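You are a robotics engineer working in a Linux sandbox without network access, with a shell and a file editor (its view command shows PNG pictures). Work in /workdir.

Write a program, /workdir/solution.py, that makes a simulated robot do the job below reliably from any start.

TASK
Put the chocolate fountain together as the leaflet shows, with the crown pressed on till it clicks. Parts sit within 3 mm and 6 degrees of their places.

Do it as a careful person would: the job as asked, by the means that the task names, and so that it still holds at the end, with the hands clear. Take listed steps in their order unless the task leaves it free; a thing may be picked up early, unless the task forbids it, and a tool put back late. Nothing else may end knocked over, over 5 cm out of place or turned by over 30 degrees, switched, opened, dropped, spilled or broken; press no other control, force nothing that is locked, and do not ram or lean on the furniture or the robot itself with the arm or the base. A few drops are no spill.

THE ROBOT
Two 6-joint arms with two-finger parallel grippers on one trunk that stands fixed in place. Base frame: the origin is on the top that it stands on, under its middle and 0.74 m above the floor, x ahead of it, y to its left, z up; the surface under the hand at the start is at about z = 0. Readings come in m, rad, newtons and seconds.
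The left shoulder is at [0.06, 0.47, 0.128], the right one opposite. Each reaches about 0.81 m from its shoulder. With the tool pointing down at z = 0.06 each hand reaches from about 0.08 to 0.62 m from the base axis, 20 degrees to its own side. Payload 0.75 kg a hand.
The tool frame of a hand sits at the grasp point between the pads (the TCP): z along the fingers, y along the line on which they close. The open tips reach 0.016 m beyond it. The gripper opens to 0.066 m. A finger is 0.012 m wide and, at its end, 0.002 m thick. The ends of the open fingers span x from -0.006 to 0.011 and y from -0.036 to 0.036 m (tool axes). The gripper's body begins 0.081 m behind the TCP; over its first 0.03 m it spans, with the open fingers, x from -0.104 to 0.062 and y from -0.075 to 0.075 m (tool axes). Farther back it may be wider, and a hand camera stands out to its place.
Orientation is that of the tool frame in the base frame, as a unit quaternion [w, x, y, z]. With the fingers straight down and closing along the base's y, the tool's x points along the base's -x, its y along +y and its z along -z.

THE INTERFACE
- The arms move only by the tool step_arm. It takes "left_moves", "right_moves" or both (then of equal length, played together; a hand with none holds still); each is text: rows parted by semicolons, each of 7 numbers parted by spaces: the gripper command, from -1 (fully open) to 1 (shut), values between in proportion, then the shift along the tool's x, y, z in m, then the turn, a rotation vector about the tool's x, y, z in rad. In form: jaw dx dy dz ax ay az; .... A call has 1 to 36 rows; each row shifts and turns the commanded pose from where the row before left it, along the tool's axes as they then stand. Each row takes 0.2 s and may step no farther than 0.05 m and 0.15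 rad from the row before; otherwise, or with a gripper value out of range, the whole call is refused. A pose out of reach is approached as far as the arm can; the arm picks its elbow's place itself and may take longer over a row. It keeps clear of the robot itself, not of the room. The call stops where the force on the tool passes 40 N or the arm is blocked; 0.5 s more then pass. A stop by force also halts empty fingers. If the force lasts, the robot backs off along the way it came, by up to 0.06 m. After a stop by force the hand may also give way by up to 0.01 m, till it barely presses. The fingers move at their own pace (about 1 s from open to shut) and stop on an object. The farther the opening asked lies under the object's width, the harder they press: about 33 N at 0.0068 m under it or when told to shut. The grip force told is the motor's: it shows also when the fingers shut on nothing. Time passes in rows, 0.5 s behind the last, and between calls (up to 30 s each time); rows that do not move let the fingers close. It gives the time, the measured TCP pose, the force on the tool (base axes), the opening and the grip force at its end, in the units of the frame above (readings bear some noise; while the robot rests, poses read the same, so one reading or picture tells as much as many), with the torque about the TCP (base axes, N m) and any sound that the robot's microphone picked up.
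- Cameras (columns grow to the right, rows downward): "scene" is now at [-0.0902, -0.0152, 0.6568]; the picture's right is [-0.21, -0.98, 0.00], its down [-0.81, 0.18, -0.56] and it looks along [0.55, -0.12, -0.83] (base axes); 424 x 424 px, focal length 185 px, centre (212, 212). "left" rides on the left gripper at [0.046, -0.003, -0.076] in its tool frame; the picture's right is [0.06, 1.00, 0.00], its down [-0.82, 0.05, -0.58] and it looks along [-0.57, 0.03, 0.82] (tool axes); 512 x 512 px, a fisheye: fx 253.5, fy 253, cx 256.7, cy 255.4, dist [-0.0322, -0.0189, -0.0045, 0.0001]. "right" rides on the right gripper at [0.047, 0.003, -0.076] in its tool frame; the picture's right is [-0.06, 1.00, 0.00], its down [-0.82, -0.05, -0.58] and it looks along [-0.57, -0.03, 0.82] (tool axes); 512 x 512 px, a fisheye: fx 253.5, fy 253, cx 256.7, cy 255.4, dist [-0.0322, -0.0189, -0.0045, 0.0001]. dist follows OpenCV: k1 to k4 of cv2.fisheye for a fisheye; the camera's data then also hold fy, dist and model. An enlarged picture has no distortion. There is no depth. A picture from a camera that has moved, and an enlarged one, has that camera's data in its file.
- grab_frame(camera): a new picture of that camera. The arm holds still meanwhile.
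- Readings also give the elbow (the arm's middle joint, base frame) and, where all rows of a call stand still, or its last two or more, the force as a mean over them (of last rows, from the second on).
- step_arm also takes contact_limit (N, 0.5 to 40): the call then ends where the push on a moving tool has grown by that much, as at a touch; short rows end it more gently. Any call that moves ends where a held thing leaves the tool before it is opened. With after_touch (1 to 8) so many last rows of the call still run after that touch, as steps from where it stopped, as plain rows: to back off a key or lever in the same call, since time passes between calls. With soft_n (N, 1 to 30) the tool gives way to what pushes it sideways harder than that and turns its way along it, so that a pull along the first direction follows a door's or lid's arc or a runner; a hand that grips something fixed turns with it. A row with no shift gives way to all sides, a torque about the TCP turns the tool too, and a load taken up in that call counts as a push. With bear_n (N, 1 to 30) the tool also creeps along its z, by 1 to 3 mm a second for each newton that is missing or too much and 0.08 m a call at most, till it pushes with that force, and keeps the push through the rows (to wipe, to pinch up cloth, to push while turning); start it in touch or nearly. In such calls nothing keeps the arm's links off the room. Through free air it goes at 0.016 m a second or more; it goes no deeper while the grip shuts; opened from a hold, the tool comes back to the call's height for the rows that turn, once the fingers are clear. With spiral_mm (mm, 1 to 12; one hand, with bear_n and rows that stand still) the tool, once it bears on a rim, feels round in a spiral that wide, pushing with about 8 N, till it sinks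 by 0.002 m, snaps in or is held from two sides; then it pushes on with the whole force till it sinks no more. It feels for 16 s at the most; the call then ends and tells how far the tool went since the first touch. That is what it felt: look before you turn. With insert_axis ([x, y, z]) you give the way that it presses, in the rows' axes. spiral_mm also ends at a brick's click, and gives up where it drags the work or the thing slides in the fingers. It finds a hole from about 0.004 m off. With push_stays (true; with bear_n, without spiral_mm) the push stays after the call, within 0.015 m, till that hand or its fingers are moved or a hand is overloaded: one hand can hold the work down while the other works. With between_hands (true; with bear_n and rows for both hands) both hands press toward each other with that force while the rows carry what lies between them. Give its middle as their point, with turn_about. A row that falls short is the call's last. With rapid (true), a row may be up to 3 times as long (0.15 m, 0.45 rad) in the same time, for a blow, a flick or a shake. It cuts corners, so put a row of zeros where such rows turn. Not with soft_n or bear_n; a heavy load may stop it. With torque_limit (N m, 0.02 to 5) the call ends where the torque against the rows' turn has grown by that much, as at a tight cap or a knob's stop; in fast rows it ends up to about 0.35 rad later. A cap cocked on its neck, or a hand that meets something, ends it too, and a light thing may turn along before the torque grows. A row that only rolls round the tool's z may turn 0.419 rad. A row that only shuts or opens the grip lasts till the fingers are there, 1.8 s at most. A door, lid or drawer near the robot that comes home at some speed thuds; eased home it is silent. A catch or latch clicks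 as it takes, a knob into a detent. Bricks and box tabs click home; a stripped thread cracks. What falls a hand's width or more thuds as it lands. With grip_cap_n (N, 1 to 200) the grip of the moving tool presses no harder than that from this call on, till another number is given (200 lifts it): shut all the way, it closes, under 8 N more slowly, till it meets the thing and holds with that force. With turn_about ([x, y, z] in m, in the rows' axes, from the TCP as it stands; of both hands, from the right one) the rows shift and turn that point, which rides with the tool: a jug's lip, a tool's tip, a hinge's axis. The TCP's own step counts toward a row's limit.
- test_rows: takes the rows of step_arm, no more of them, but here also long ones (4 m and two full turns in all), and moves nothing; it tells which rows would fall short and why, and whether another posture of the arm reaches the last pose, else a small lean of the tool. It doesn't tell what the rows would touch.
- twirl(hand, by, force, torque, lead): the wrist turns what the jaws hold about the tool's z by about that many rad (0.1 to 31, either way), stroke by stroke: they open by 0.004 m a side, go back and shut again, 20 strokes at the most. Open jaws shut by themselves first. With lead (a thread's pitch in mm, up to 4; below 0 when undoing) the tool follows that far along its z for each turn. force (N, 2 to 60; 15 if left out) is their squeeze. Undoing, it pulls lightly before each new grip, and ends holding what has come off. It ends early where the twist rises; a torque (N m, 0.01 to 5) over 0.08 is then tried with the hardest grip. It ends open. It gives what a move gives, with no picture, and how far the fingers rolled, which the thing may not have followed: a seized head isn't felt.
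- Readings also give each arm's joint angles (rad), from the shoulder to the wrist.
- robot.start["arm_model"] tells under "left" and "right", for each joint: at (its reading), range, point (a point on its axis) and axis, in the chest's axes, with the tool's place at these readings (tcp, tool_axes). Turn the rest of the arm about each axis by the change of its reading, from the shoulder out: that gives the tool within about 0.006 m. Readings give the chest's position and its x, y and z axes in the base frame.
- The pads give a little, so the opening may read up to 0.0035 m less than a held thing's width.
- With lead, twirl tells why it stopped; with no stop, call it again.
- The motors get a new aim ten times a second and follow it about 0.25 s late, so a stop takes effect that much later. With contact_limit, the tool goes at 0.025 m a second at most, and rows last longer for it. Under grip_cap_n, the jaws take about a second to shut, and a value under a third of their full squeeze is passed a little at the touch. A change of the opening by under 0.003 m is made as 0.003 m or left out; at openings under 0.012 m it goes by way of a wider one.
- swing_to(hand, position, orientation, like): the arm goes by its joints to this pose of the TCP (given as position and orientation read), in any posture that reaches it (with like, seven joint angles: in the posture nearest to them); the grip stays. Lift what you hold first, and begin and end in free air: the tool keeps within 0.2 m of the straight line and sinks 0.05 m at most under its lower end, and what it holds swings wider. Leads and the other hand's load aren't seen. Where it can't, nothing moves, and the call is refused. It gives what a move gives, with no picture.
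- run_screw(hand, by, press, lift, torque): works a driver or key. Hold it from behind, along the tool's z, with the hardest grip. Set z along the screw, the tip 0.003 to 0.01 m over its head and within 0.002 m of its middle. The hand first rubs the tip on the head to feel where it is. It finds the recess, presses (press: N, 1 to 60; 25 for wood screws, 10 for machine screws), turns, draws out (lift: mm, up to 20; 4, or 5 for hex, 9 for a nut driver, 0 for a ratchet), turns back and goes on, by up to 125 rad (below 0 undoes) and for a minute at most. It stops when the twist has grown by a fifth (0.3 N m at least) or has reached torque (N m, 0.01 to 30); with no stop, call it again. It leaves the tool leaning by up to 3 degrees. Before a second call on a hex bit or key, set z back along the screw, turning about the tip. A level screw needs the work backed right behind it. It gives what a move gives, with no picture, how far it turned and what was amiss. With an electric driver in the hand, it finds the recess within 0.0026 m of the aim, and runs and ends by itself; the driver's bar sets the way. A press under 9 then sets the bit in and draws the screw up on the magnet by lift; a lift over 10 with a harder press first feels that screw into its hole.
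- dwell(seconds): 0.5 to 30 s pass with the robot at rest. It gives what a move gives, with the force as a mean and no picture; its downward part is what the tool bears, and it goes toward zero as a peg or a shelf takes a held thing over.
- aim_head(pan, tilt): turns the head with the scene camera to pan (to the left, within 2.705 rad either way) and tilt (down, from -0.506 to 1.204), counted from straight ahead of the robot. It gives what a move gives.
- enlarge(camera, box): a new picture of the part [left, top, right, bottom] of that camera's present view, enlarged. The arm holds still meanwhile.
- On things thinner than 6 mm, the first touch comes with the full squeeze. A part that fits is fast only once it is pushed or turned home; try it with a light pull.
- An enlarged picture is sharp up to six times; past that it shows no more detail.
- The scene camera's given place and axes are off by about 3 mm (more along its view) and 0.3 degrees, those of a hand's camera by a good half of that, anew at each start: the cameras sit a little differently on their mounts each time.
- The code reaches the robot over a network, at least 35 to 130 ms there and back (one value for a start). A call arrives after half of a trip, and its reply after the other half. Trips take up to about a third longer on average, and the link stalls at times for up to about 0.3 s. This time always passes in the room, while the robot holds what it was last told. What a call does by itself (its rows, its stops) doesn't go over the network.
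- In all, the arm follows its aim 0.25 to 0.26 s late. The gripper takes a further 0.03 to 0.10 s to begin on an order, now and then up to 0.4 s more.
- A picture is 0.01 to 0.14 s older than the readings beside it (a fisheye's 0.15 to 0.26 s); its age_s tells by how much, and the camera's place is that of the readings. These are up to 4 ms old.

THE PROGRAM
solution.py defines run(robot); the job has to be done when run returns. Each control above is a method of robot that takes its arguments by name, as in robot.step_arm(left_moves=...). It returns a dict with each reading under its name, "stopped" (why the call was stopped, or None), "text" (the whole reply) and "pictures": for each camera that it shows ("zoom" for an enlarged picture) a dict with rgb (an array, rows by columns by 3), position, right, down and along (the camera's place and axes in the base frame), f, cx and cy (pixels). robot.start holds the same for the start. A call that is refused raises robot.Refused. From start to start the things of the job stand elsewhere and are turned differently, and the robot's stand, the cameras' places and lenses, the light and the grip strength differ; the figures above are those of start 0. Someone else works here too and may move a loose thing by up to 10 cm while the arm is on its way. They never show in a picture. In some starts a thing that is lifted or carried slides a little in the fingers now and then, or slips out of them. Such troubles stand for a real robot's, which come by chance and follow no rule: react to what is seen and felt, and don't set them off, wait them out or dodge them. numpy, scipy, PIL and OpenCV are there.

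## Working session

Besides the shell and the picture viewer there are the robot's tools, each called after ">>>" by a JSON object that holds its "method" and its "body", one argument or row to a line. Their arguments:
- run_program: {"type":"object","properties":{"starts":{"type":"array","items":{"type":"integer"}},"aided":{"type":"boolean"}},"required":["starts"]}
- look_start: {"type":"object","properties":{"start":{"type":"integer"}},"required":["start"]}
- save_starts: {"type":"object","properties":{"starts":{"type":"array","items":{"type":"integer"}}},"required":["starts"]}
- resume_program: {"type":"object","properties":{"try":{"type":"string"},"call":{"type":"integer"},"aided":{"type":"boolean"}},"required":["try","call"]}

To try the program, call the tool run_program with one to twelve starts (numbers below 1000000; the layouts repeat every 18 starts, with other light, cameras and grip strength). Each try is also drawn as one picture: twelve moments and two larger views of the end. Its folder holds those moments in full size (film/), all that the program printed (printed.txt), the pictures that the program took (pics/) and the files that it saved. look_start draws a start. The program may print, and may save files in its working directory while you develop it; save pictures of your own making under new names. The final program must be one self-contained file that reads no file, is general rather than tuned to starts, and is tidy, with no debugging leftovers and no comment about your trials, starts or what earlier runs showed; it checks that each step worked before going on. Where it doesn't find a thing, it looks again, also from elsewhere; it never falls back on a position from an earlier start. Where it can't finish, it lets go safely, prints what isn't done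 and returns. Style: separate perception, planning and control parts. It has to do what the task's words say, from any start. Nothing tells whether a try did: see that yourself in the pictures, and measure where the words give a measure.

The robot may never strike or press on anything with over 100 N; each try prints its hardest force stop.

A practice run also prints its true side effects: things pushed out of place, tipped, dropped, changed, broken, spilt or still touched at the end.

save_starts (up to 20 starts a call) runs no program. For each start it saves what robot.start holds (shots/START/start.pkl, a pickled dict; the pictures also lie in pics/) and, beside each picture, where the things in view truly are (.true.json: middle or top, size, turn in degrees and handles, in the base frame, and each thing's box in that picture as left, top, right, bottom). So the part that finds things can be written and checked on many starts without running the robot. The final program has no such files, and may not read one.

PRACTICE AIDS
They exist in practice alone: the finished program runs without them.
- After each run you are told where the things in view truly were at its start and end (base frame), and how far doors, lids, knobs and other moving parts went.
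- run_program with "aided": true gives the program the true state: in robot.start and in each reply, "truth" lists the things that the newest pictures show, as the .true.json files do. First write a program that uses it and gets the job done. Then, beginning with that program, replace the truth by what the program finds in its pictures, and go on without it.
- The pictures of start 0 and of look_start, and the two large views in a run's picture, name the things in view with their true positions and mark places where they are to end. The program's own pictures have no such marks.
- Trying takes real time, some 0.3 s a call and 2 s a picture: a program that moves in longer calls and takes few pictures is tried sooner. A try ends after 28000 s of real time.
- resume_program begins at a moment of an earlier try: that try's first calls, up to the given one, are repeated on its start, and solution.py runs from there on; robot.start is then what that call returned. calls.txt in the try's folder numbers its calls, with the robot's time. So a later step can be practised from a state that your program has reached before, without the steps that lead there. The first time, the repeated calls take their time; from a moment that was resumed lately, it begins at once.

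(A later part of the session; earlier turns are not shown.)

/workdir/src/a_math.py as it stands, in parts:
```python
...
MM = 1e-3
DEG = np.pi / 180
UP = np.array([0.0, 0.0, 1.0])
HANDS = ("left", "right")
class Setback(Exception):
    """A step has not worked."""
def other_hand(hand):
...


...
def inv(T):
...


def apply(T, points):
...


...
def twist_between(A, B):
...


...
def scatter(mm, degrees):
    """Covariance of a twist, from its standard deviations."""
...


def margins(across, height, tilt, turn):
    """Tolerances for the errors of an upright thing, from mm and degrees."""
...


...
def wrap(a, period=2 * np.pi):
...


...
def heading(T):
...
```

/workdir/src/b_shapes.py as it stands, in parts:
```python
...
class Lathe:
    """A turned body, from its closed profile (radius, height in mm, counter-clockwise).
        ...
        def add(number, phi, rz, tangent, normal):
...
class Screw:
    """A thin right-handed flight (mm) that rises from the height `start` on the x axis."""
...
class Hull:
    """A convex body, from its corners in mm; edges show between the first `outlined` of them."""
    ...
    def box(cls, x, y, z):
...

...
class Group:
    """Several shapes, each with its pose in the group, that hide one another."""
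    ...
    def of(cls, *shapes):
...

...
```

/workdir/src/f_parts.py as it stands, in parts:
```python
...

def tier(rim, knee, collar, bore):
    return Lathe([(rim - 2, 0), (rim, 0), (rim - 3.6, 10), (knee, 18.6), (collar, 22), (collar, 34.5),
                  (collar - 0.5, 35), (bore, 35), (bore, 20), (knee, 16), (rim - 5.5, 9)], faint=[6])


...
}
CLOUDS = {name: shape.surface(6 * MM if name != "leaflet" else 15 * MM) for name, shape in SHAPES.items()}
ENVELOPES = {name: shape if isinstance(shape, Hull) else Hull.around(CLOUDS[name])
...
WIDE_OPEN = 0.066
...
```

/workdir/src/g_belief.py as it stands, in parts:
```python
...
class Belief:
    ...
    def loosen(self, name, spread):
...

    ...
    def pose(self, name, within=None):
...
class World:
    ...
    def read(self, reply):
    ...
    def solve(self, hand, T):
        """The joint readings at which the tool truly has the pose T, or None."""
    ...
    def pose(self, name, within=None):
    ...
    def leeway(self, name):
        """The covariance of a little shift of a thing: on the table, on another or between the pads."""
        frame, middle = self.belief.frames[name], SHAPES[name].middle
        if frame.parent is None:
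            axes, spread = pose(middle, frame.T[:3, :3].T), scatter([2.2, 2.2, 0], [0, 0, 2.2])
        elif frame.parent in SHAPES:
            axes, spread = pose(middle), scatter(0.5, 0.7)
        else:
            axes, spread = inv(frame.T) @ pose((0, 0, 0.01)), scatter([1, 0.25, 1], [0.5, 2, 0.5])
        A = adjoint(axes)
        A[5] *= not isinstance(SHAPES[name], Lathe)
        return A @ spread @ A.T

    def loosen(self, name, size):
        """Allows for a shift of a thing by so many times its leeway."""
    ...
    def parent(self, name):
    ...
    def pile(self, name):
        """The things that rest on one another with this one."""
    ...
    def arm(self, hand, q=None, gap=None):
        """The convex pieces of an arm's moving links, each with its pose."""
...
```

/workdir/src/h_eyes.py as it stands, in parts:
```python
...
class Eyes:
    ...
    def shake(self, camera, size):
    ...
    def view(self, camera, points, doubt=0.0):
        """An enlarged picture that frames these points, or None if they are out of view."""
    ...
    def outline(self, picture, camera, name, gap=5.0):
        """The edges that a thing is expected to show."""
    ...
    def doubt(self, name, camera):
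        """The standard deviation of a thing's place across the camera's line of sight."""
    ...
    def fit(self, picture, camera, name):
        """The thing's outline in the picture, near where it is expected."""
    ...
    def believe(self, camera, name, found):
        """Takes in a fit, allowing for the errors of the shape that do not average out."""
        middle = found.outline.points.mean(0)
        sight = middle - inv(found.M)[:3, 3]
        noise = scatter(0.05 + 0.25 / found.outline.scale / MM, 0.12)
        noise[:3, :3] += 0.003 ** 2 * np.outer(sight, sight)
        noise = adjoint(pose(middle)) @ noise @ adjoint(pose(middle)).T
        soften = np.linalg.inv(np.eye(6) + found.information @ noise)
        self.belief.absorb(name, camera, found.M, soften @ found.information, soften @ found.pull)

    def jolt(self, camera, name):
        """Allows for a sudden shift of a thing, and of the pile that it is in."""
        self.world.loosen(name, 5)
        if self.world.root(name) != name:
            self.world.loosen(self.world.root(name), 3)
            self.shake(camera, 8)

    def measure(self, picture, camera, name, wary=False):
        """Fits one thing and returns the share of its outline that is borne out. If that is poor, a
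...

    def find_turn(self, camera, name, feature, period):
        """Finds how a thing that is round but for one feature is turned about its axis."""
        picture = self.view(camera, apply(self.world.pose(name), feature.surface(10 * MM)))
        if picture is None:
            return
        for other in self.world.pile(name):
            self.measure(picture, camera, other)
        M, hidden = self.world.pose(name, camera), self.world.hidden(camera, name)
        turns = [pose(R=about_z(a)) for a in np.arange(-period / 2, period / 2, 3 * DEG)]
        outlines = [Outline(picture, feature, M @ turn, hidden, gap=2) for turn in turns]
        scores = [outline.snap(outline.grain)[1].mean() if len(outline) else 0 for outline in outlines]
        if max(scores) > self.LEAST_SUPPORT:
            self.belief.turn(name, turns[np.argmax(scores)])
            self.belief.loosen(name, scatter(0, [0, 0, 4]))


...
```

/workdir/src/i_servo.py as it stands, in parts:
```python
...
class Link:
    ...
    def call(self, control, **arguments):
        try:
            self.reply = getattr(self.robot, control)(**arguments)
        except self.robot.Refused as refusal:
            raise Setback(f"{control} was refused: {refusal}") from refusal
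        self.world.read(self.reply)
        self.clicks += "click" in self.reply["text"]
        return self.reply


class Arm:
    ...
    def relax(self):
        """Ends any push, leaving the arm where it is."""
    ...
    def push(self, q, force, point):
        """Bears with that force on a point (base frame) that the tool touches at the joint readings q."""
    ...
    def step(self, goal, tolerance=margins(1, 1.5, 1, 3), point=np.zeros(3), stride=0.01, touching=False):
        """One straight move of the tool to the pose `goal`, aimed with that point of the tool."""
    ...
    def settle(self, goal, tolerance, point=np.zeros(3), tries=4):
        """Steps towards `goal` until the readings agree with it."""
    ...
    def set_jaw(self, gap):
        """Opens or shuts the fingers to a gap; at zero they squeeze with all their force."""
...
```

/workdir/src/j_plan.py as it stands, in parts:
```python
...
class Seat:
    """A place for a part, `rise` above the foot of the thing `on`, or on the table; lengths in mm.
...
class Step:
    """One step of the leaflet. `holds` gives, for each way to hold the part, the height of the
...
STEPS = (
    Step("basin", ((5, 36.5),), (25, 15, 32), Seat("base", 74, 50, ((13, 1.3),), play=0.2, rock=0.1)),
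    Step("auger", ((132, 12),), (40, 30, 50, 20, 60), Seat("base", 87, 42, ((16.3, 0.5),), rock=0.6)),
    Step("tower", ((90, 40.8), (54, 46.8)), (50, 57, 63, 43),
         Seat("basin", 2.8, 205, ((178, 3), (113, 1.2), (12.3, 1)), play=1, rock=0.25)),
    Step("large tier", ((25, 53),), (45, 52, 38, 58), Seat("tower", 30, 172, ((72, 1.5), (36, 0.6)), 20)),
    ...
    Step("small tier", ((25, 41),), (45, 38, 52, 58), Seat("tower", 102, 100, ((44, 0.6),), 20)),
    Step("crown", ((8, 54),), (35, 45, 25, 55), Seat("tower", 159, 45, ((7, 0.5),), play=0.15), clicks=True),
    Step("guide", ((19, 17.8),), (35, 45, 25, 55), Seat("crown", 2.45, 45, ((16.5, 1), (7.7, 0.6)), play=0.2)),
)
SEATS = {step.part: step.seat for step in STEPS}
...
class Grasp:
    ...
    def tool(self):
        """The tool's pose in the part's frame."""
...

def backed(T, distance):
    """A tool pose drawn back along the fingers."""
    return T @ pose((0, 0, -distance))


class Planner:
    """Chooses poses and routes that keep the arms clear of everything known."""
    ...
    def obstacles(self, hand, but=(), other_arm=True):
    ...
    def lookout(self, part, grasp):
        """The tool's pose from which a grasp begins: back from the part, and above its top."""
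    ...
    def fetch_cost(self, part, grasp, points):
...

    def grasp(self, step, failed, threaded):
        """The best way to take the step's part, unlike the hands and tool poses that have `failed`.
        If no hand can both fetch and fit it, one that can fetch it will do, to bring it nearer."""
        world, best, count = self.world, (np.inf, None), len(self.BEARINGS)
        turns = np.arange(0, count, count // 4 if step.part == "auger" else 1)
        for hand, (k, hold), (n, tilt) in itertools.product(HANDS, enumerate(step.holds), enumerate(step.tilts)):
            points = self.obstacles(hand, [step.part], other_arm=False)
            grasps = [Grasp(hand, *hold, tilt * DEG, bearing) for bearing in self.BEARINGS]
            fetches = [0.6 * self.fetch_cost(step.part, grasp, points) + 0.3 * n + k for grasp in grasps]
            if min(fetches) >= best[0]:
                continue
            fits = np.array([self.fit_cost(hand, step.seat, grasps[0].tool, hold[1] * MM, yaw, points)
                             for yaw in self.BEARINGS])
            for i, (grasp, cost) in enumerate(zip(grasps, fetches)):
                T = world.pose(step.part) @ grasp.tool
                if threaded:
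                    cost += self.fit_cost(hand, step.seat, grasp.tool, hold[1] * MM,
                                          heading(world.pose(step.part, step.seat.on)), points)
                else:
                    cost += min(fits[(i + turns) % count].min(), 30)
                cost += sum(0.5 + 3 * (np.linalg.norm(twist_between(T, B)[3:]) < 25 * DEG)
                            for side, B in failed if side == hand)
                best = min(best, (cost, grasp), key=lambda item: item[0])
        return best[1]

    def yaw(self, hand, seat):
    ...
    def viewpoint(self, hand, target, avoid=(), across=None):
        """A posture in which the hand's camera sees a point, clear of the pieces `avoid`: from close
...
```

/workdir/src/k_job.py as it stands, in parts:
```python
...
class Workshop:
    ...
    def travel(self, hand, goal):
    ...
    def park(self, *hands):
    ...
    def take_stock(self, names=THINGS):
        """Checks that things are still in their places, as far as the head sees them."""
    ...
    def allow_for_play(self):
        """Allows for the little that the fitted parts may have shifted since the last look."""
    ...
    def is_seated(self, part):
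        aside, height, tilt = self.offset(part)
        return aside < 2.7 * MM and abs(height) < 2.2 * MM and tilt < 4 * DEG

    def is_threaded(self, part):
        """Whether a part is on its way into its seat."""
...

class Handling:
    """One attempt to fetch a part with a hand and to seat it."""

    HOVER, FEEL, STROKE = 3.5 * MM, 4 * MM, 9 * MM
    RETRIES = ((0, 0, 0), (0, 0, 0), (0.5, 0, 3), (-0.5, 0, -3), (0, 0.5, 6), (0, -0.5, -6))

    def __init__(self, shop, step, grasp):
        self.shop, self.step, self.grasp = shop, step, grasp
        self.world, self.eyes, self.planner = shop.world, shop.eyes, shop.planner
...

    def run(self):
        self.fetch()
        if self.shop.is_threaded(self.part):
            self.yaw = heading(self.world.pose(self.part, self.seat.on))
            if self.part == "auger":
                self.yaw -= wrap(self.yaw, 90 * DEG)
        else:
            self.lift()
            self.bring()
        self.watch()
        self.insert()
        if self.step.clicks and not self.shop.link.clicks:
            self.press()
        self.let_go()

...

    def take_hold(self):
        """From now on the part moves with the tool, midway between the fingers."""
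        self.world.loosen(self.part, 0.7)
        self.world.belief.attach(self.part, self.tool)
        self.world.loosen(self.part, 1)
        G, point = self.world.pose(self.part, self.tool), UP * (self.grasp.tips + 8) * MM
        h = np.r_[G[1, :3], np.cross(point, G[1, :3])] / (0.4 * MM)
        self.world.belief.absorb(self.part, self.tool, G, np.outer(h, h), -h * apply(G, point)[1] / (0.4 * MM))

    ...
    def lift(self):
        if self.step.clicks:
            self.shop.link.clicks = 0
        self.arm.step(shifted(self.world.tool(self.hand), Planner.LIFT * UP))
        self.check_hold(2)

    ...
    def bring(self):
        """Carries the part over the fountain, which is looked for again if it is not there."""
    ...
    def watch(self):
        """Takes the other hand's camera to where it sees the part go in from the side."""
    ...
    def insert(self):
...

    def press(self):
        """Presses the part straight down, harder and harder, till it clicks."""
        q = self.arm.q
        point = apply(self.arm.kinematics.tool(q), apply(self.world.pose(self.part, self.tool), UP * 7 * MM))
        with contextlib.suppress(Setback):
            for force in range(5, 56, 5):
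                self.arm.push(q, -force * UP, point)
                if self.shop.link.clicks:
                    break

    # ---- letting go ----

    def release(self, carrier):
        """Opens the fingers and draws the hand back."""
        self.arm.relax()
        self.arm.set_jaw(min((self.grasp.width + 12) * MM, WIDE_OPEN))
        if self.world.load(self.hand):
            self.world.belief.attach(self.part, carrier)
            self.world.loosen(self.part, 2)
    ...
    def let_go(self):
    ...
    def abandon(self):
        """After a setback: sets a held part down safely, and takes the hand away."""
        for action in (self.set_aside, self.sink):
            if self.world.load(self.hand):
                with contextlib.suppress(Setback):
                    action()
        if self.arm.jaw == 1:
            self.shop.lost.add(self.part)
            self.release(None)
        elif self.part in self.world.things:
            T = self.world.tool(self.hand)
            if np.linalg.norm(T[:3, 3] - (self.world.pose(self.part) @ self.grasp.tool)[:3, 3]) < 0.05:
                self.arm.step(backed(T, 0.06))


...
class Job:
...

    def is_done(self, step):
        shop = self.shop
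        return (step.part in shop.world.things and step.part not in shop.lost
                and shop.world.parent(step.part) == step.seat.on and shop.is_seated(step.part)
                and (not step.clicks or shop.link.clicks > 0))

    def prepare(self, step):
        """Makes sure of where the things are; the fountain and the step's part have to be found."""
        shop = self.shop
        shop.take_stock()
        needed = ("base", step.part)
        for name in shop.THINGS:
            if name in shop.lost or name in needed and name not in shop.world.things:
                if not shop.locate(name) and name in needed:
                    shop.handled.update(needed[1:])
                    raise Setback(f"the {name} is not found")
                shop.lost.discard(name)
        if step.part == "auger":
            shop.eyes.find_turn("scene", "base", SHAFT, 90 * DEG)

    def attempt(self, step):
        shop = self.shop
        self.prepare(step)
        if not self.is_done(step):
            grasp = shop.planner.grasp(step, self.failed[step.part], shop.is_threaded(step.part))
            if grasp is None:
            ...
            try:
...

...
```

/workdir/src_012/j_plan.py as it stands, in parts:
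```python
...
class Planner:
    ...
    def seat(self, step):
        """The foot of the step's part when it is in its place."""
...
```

View /workdir/pics/m_large.png

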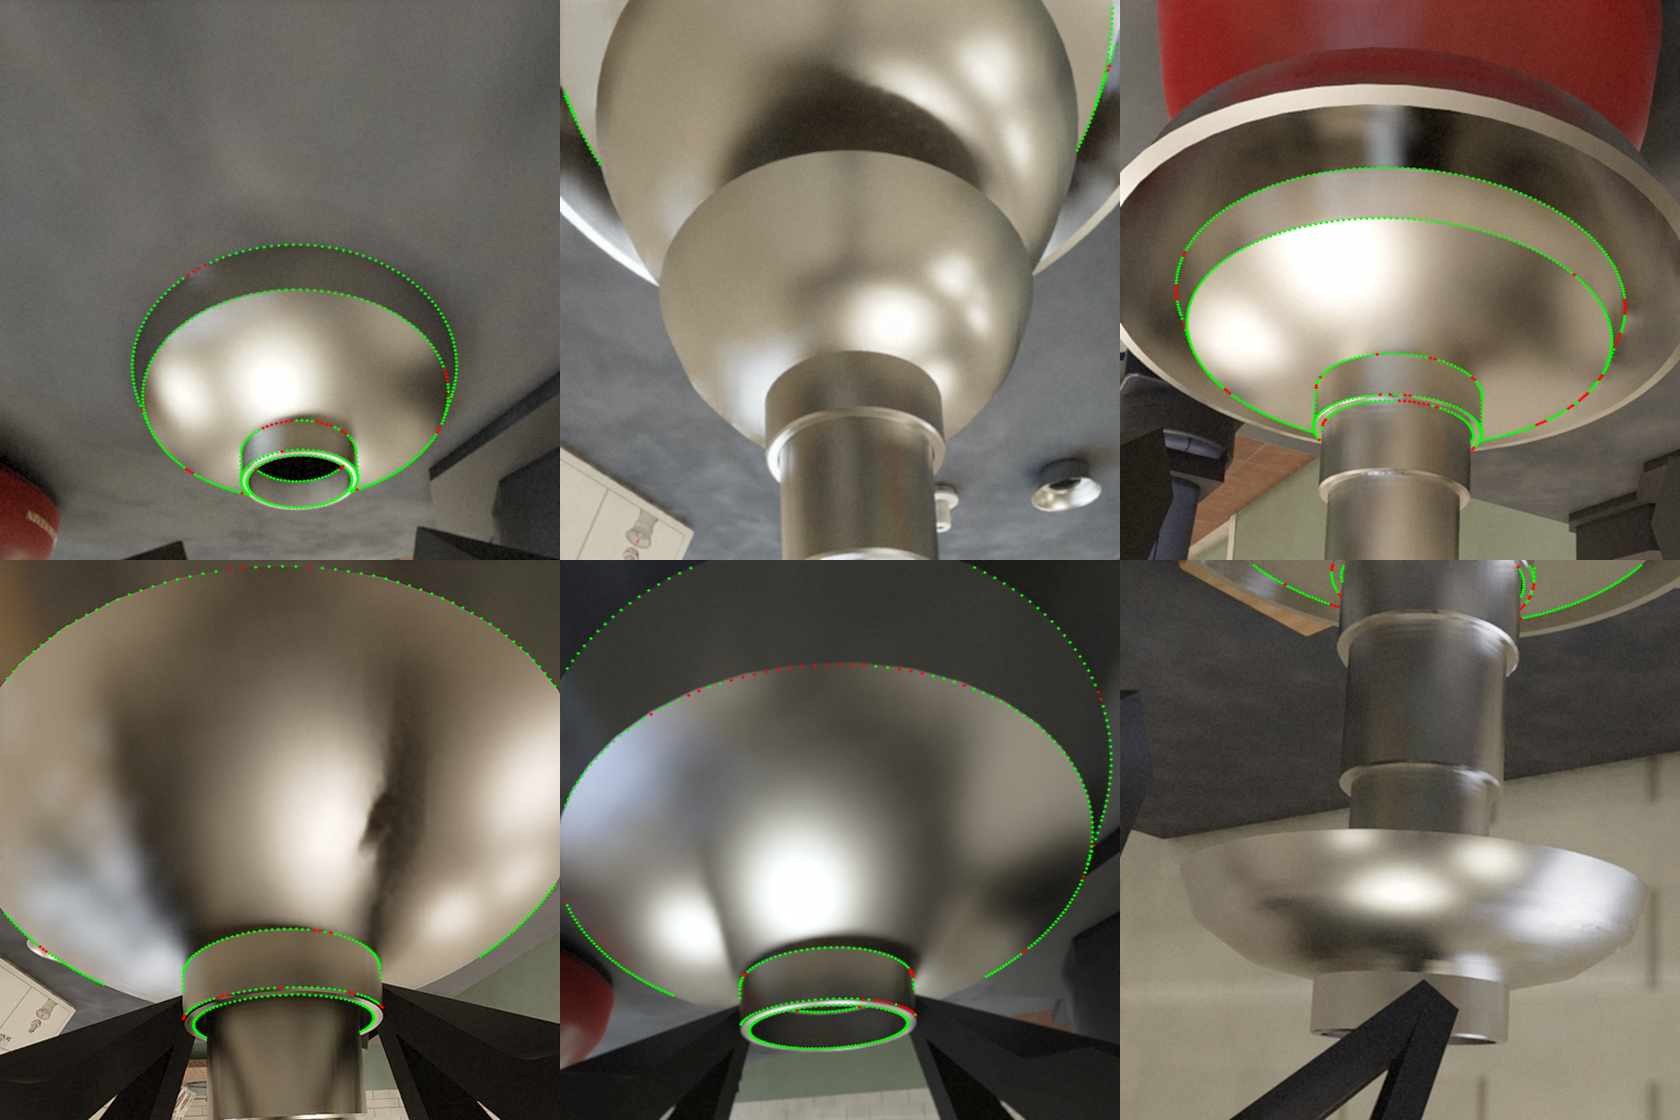

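```bash
cd /workdir; cp -r src src_013; python - <<'E'
import re
def sub(path,old,new,count=1):
    s=open(path).read();assert s.count(old)>=1,(path,old);open(path,'w').write(s.replace(old,new,count))
p='src/f_parts.py';s=open(p).read()
a=s.index('def tier(');b=s.index('CLOUDS =')
s=s[:a]+'''def tier(rim, collar):
    knee, bore = (rim + collar) / 2, collar - 2.6
    return Lathe([(rim - 2, 0), (rim, 0), (rim - 4, 10), (knee, 18), (collar, 22), (collar, 34.5),
                  (collar - 0.5, 35), (bore, 35), (bore, 20.6), (knee, 15.5), (rim - 5.5, 9)], faint=[6])


SHAFT = Hull.box((-3.72, 3.72), (-3.72, 3.72), (87, 102.8))
FLIGHT = Screw(inner=6, outer=12.76, start=23.95, pitch=20.85, turns=5, thickness=1.28)
SHAPES = {
    "leaflet": Hull([(x, y, z) for x, z in ((-95.5, 2), (56, 264), (96, 0)) for y in (-210.3, 210.3)],
                    outlined=4),
    "base": Group.of(
        Lathe([(0, 4), (79, 4), (84, 10.5), (79.1, 38.4), (71.5, 52.5), (62, 68), (60.05, 68), (60.05, 74),
               (15, 74), (15, 84), (12, 87), (0, 87)], faint=[1]),
        SHAFT),
    "basin": Lathe([(15.2, 0), (61, 0), (83.3, 16), (92, 35), (87.95, 35), (80, 17), (60, 2.1), (18.67, 2.1),
                    (18.67, 13.5), (17.3, 14.9), (15.2, 14.9)], faint=[0]),
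    "block": Hull.box((-44.6, 44.6), (-44.6, 44.6), (0, 13.6)),
    "auger": Group.of(
        Lathe([(0, 0), (10.5, 0), (10.5, 18), (6, 22), (6, 150), (3, 152.1), (3, 166), (1.85, 168), (0, 168)],
              faint=[6]),
        FLIGHT),
    "tower": Lathe([(20.4, 0), (26.45, 0), (26.45, 49.3), (25.7, 50), (23.42, 50), (23.42, 85.3), (22.7, 86),
                    (20.42, 86), (20.42, 121.25), (19.7, 122), (17.42, 122), (17.42, 165.2), (16.65, 166),
                    (14, 166), (14, 25), (20.4, 15)], faint=[3, 6, 9, 12]),
    "large tier": tier(70, 26.42),
    "middle tier": tier(56, 23.42),
    "small tier": tier(43, 20.42),
    "crown": Lathe([(18.3, 0), (20.45, 0), (20.45, 11.2), (28, 21.9), (28, 22), (27.5, 22), (19.1, 10.7),
                    (13.8, 10.7), (13.8, 7.75), (17.6, 7.75)], faint=[3, 5]),
    "guide": Lathe([(4.95, 0), (12.6, 0), (13.63, 1), (13.63, 7.75), (17, 7.75), (17, 10.35), (8.92, 10.35),
                    (8.92, 33.1), (8.05, 34), (3.23, 34), (3.23, 3)]),
}
'''+s[b:]
open(p,'w').write(s)

p='src/g_belief.py'
sub(p,'axes, spread = pose(middle), scatter(0.5, 0.7)','axes, spread = pose(middle), scatter([0.3, 0.3, 0.6], 0.7)')

p='src/h_eyes.py';s=open(p).read()
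a=s.index('    def jolt(');b=s.index('    def find_turn(')
s=s[:a]+'''    def measure(self, picture, camera, name, loose=()):
        """Fits one thing and returns the share of its outline that is borne out. If that is poor, it
        tries whether a sudden shift of the `loose` things explains the picture better."""
        found = self.fit(picture, camera, name)
        support = found.support if found else 0
        if loose and support < self.GOOD_SUPPORT:
            calm = self.belief.P.copy()
            for other in loose:
                self.world.loosen(other, 5)
                if other != name:
                    self.shake(camera, 8)
            wider = self.fit(picture, camera, name)
            if (wider and wider.length > max(250, 0.7 * found.length if found else 0)
                    and wider.support > max(support + 0.1, self.FAIR_SUPPORT)):
                found, support = wider, wider.support
            else:
                self.belief.P = calm
        if support < self.LEAST_SUPPORT:
            return 0
        self.believe(camera, name, found)
        return support

    def look(self, camera, subjects, others=(), frame=None):
        """Measures things in one picture, which frames the first subject unless other points are given.
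        The subjects may have shifted, and so may their piles, as the best seen thing of each tells.
        Returns how well the picture bears out each thing that it shows."""
        names, supports = list(dict.fromkeys([*subjects, *others])), {}
        frame = self.points(names[0]) if frame is None else frame
        picture = self.view(camera, frame, max(self.doubt(name, camera) for name in names))
        if picture is None:
            return supports
        sizes = {name: len(self.outline(picture, camera, name)) for name in names}
        piles = {self.world.root(name) for name in subjects}
        for name in sorted((name for name in names if sizes[name] >= 12), key=lambda name: -sizes[name]):
            root = self.world.root(name)
            loose = piles & {root} | {name} & set(subjects) - {root}
            piles.discard(root)
            support = self.measure(picture, camera, name, loose if sizes[name] > 50 else ())
            if support:
                supports[name] = support
        return supports

'''+s[b:]
s=s.replace("noise[:3, :3] += 0.003 ** 2 * np.outer(sight, sight)","noise[:3, :3] += 0.004 ** 2 * np.outer(sight, sight)")
open(p,'w').write(s)

p='src/i_servo.py'
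sub(p,'''self.clicks += "click" in self.reply["text"]''','''self.clicks += any(word in str(self.reply.get("heard")) for word in ("click", "snap"))''')

p='src/j_plan.py'
sub(p,'Step("basin", ((5, 36.5),)','Step("basin", ((5, 37.3),)')
sub(p,'((16.3, 0.5),)','((16, 0.5),)')
sub(p,'Seat("basin", 2.8, 205, ((178, 3), (113, 1.2), (12.3, 1))','Seat("basin", 3, 205, ((178, 3), (113, 1.2), (12, 1))')
sub(p,'Seat("tower", 159, 45, ((7, 0.5),), play=0.15)','Seat("tower", 158.5, 45, ((7.5, 0.5),), play=0.15)')
sub(p,'Seat("crown", 2.45, 45, ((16.5, 1), (7.7, 0.6)), play=0.2)','Seat("crown", 3, 45, ((17, 1), (7.7, 0.6)), play=0.2)')
sub(p,'''def backed(T, distance):''','''class Stance(Grasp):
    """Fingertips that stand on a part, `width` apart."""

    @property
    def opening(self):
        return self.width * MM


def backed(T, distance):''')
sub(p,'''                cost += sum(0.5 + 3 * (np.linalg.norm(twist_between(T, B)[3:]) < 25 * DEG)
                            for side, B in failed if side == hand)
                best = min(best, (cost, grasp), key=lambda item: item[0])
        return best[1]
''','''                best = min(best, (cost + self.likeness(step.part, grasp, failed), grasp), key=lambda item: item[0])
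        return best[1]

    def stance(self, part, failed):
        """The best way to stand the fingertips on the floor of the crown's cup, either side of its hole."""
        best = (np.inf, None)
        for hand, (n, tilt) in itertools.product(HANDS, enumerate((15, 10, 20, 25, 32))):
            points = self.obstacles(hand, self.world.pile(part), other_arm=False)
            for stance in (Stance(hand, 10.7, 29, tilt * DEG, bearing) for bearing in self.BEARINGS):
                cost = self.fetch_cost(part, stance, points) + 0.3 * n ** 2 + self.likeness(part, stance, failed)
                best = min(best, (cost, stance), key=lambda item: item[0])
        return best[1]
''')
sub(p,'''                T = world.pose(step.part) @ grasp.tool
                if threaded:''','''                if threaded:''')
sub(p,'''    def grasp(self, step, failed, threaded):''','''    def likeness(self, part, grasp, failed):
        """The cost of trying a hand and a tool pose that are like some that have failed."""
        T = self.world.pose(part) @ grasp.tool
        return sum(0.5 + 3 * (np.linalg.norm(twist_between(T, B)[3:]) < 25 * DEG)
                   for hand, B in failed if hand == grasp.hand)

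    def grasp(self, step, failed, threaded):''')

p='src/k_job.py'
sub(p,'''        return aside < 2.7 * MM and abs(height) < 2.2 * MM and tilt < 4 * DEG
''','''        return aside < 3 * MM and abs(height) < 2.2 * MM and tilt < 4 * DEG

    def inspect(self, part):
        """Whether a part is seen in its seat, by the head or else by a hand from close by."""
        for camera in ("scene", *HANDS):
            with contextlib.suppress(Setback):
                self.park(*(hand for hand in HANDS if hand != camera))
                if camera in HANDS:
                    self.arms[camera].set_jaw(WIDE_OPEN)
                    middle = apply(self.world.pose(part), SHAPES[part].middle)
                    self.travel(camera, self.planner.viewpoint(camera, middle, across=0))
                self.allow_for_play()
                if part in self.eyes.look(camera, [part], self.world.pile(part)) and self.is_seated(part):
                    return True
        return False
''')
s=open(p).read()
a=s.index('class Handling:');b=s.index('    def take_hold(')
s=s[:a]+'''class Reach:
    """One attempt to get a hand's fingertips to their place on a part."""

    def __init__(self, shop, part, grasp):
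        self.shop, self.part, self.grasp = shop, part, grasp
        self.world, self.eyes, self.planner = shop.world, shop.eyes, shop.planner
        self.hand, self.arm = grasp.hand, shop.arms[grasp.hand]

    def place(self):
        return self.world.pose(self.part) @ self.grasp.tool

    def sight(self, touched):
        """Looks at the part with the hand's camera, and checks that only the things to be touched
        are near the fingertips' place."""
        if self.part not in self.eyes.look(self.hand, [self.part], self.world.pile(self.part)):
            self.shop.lost.add(self.part)
            raise Setback(f"the {self.part} is not where it was")
        if self.planner.fetch_cost(self.part, self.grasp, self.planner.obstacles(self.hand, touched)) == np.inf:
            raise Setback(f"the {self.part} cannot be reached from this side")

    def approach(self, touched, short=0.0):
        """Brings the open fingers up to the part, or so far short of it, looking at it on the way."""
        self.shop.park(other_hand(self.hand))
        self.arm.set_jaw(self.grasp.opening)
        self.shop.travel(self.hand, self.world.solve(self.hand, self.planner.lookout(self.part, self.grasp)))
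        self.shop.take_stock(name for name in ("base", "auger", "tower") if name != self.part)
        if self.shop.lost:
            raise Setback("something has been moved")
        for back, across in ((Planner.APPROACH, 6), (0.035, 2), (short, 1.2), (short, 1)):
            self.sight(touched)
            self.arm.settle(backed(self.place(), back), margins(across, max(across, 1.2), 0.6 + 0.4 * across, 3))

    def abandon(self):
        """After a setback: takes the hand away from the part."""
        T = self.world.tool(self.hand)
        if self.part in self.world.things and np.linalg.norm(T[:3, 3] - self.place()[:3, 3]) < 0.05:
            self.arm.relax()
            self.arm.step(backed(T, 0.06))


class Pressing(Reach):
    """One attempt to press a seated part straight down, harder and harder, till it clicks."""

    def run(self):
        self.approach(self.world.pile(self.part), short=5 * MM)
        self.arm.step(backed(self.place(), -MM), touching=True)
        q = self.arm.q
        point = apply(self.arm.kinematics.tool(q), inv(self.grasp.tool)[:3, 3] + self.grasp.tips * MM
                      * self.grasp.tool[2, :3])
        for force in range(5, 61, 5):
            self.arm.push(q, -force * UP, point)
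            if self.shop.link.clicks:
                break
        self.abandon()
        self.shop.allow_for_play()
        self.eyes.look(self.hand, [self.part], self.world.pile(self.part))


class Handling(Reach):
    """One attempt to fetch a part with a hand and to seat it."""

    HOVER, FEEL, STROKE = 3.5 * MM, 4 * MM, 9 * MM
    RETRIES = ((0, 0, 0), (0, 0, 0), (0.5, 0, 3), (-0.5, 0, -3), (0, 0.5, 6), (0, -0.5, -6))

    def __init__(self, shop, part, grasp):
        super().__init__(shop, part, grasp)
        self.tool, self.cameras = self.hand + " tool", ["scene"]
        self.seat, self.yaw, self.bias = SEATS[part], 0.0, pose()

    def run(self):
        self.fetch()
        if self.shop.is_threaded(self.part):
            self.yaw = heading(self.world.pose(self.part, self.seat.on))
            if self.part == "auger":
                self.yaw -= wrap(self.yaw, 90 * DEG)
        else:
            self.lift()
            self.bring()
        self.watch()
        self.insert()
        self.let_go()

    # ---- picking up ----

    def fetch(self):
        self.approach([self.part])
        self.shop.handled.add(self.part)
        self.arm.set_jaw(0)
        if abs(self.world.gaps[self.hand] / MM - self.grasp.width + 1.2) > 4:
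            raise Setback(f"the fingers have not got the {self.part}")
        self.take_hold()

'''+s[b:]
s=s.replace('''        if self.step.clicks:
            self.shop.link.clicks = 0
        self.arm.step(shifted''','''        self.shop.link.clicks = 0
        self.arm.step(shifted''')
a=s.index('    def press(self):');b=s.index('    # ---- letting go')
s=s[:a]+s[b:]
s=s.replace('''        elif self.part in self.world.things:
            T = self.world.tool(self.hand)
            if np.linalg.norm(T[:3, 3] - (self.world.pose(self.part) @ self.grasp.tool)[:3, 3]) < 0.05:
                self.arm.step(backed(T, 0.06))
''','''        else:
            super().abandon()
''')
a=s.index('    def is_done(');b=s.index('    def prepare(')
s=s[:a]+'''    def is_placed(self, part):
        shop = self.shop
        return (part in shop.world.things and part not in shop.lost and shop.world.parent(part) == SEATS[part].on
                and shop.is_threaded(part) and (shop.is_seated(part) or shop.inspect(part)))

'''+s[b:]
a=s.index('    def attempt(');b=s.index('    def run(self):\n        shop, trouble')
s=s[:a]+'''    def try_out(self, action, part, grasp):
        """Carries out a reach; if that fails, its hand and its pose are noted so as to try others."""
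        shop = self.shop
        if grasp is None:
            raise Setback(f"neither hand can get at the {part}")
        reach = action(shop, part, grasp)
        T = reach.place()
        try:
            reach.run()
        except Setback:
            if part not in shop.lost and part in shop.world.things:
                self.failed[part].append((grasp.hand, T))
            reach.abandon()
            raise

    def attempt(self, step):
        shop, part = self.shop, step.part
        self.prepare(step)
        if not self.is_placed(part):
            self.try_out(Handling, part, shop.planner.grasp(step, self.failed[part], shop.is_threaded(part)))
            if not self.is_placed(part):
                raise Setback(f"the {part} is not home")
        if step.clicks and not shop.link.clicks:
            self.try_out(Pressing, part, shop.planner.stance(part, self.failed[part]))
            if not shop.link.clicks:
                raise Setback(f"the {part} has not clicked")
        shop.stack.append(part)

    def review(self):
        """Takes back the last steps if their parts have come out of place, and folds the arms away."""
        shop = self.shop
        shop.park(*HANDS)
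        shop.take_stock(["base"])
        while len(shop.stack) > 1 and "base" not in shop.lost and not shop.inspect(shop.stack[-1]):
            shop.lost.add(shop.stack.pop())
        shop.park(*HANDS)

'''+s[b:]
open(p,'w').write(s)
E
sed -n 195,235p src/k_job.py
```

```text
        self.eyes.look(self.hand, [self.part], self.world.pile(self.part))


class Handling(Reach):
    """One attempt to fetch a part with a hand and to seat it."""

    HOVER, FEEL, STROKE = 3.5 * MM, 4 * MM, 9 * MM
    RETRIES = ((0, 0, 0), (0, 0, 0), (0.5, 0, 3), (-0.5, 0, -3), (0, 0.5, 6), (0, -0.5, -6))

    def __init__(self, shop, part, grasp):
        super().__init__(shop, part, grasp)
        self.tool, self.cameras = self.hand + " tool", ["scene"]
        self.seat, self.yaw, self.bias = SEATS[part], 0.0, pose()

    def run(self):
        self.fetch()
        if self.shop.is_threaded(self.part):
            self.yaw = heading(self.world.pose(self.part, self.seat.on))
            if self.part == "auger":
                self.yaw -= wrap(self.yaw, 90 * DEG)
        else:
            self.lift()
            self.bring()
        self.watch()
        self.insert()
        self.let_go()

    # ---- picking up ----

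    def fetch(self):
        self.approach([self.part])
        self.shop.handled.add(self.part)
        self.arm.set_jaw(0)
        if abs(self.world.gaps[self.hand] / MM - self.grasp.width + 1.2) > 4:
            raise Setback(f"the fingers have not got the {self.part}")
        self.take_hold()

    def take_hold(self):
        """From now on the part moves with the tool, midway between the fingers."""
        self.world.loosen(self.part, 0.7)
        self.world.belief.attach(self.part, self.tool)
```

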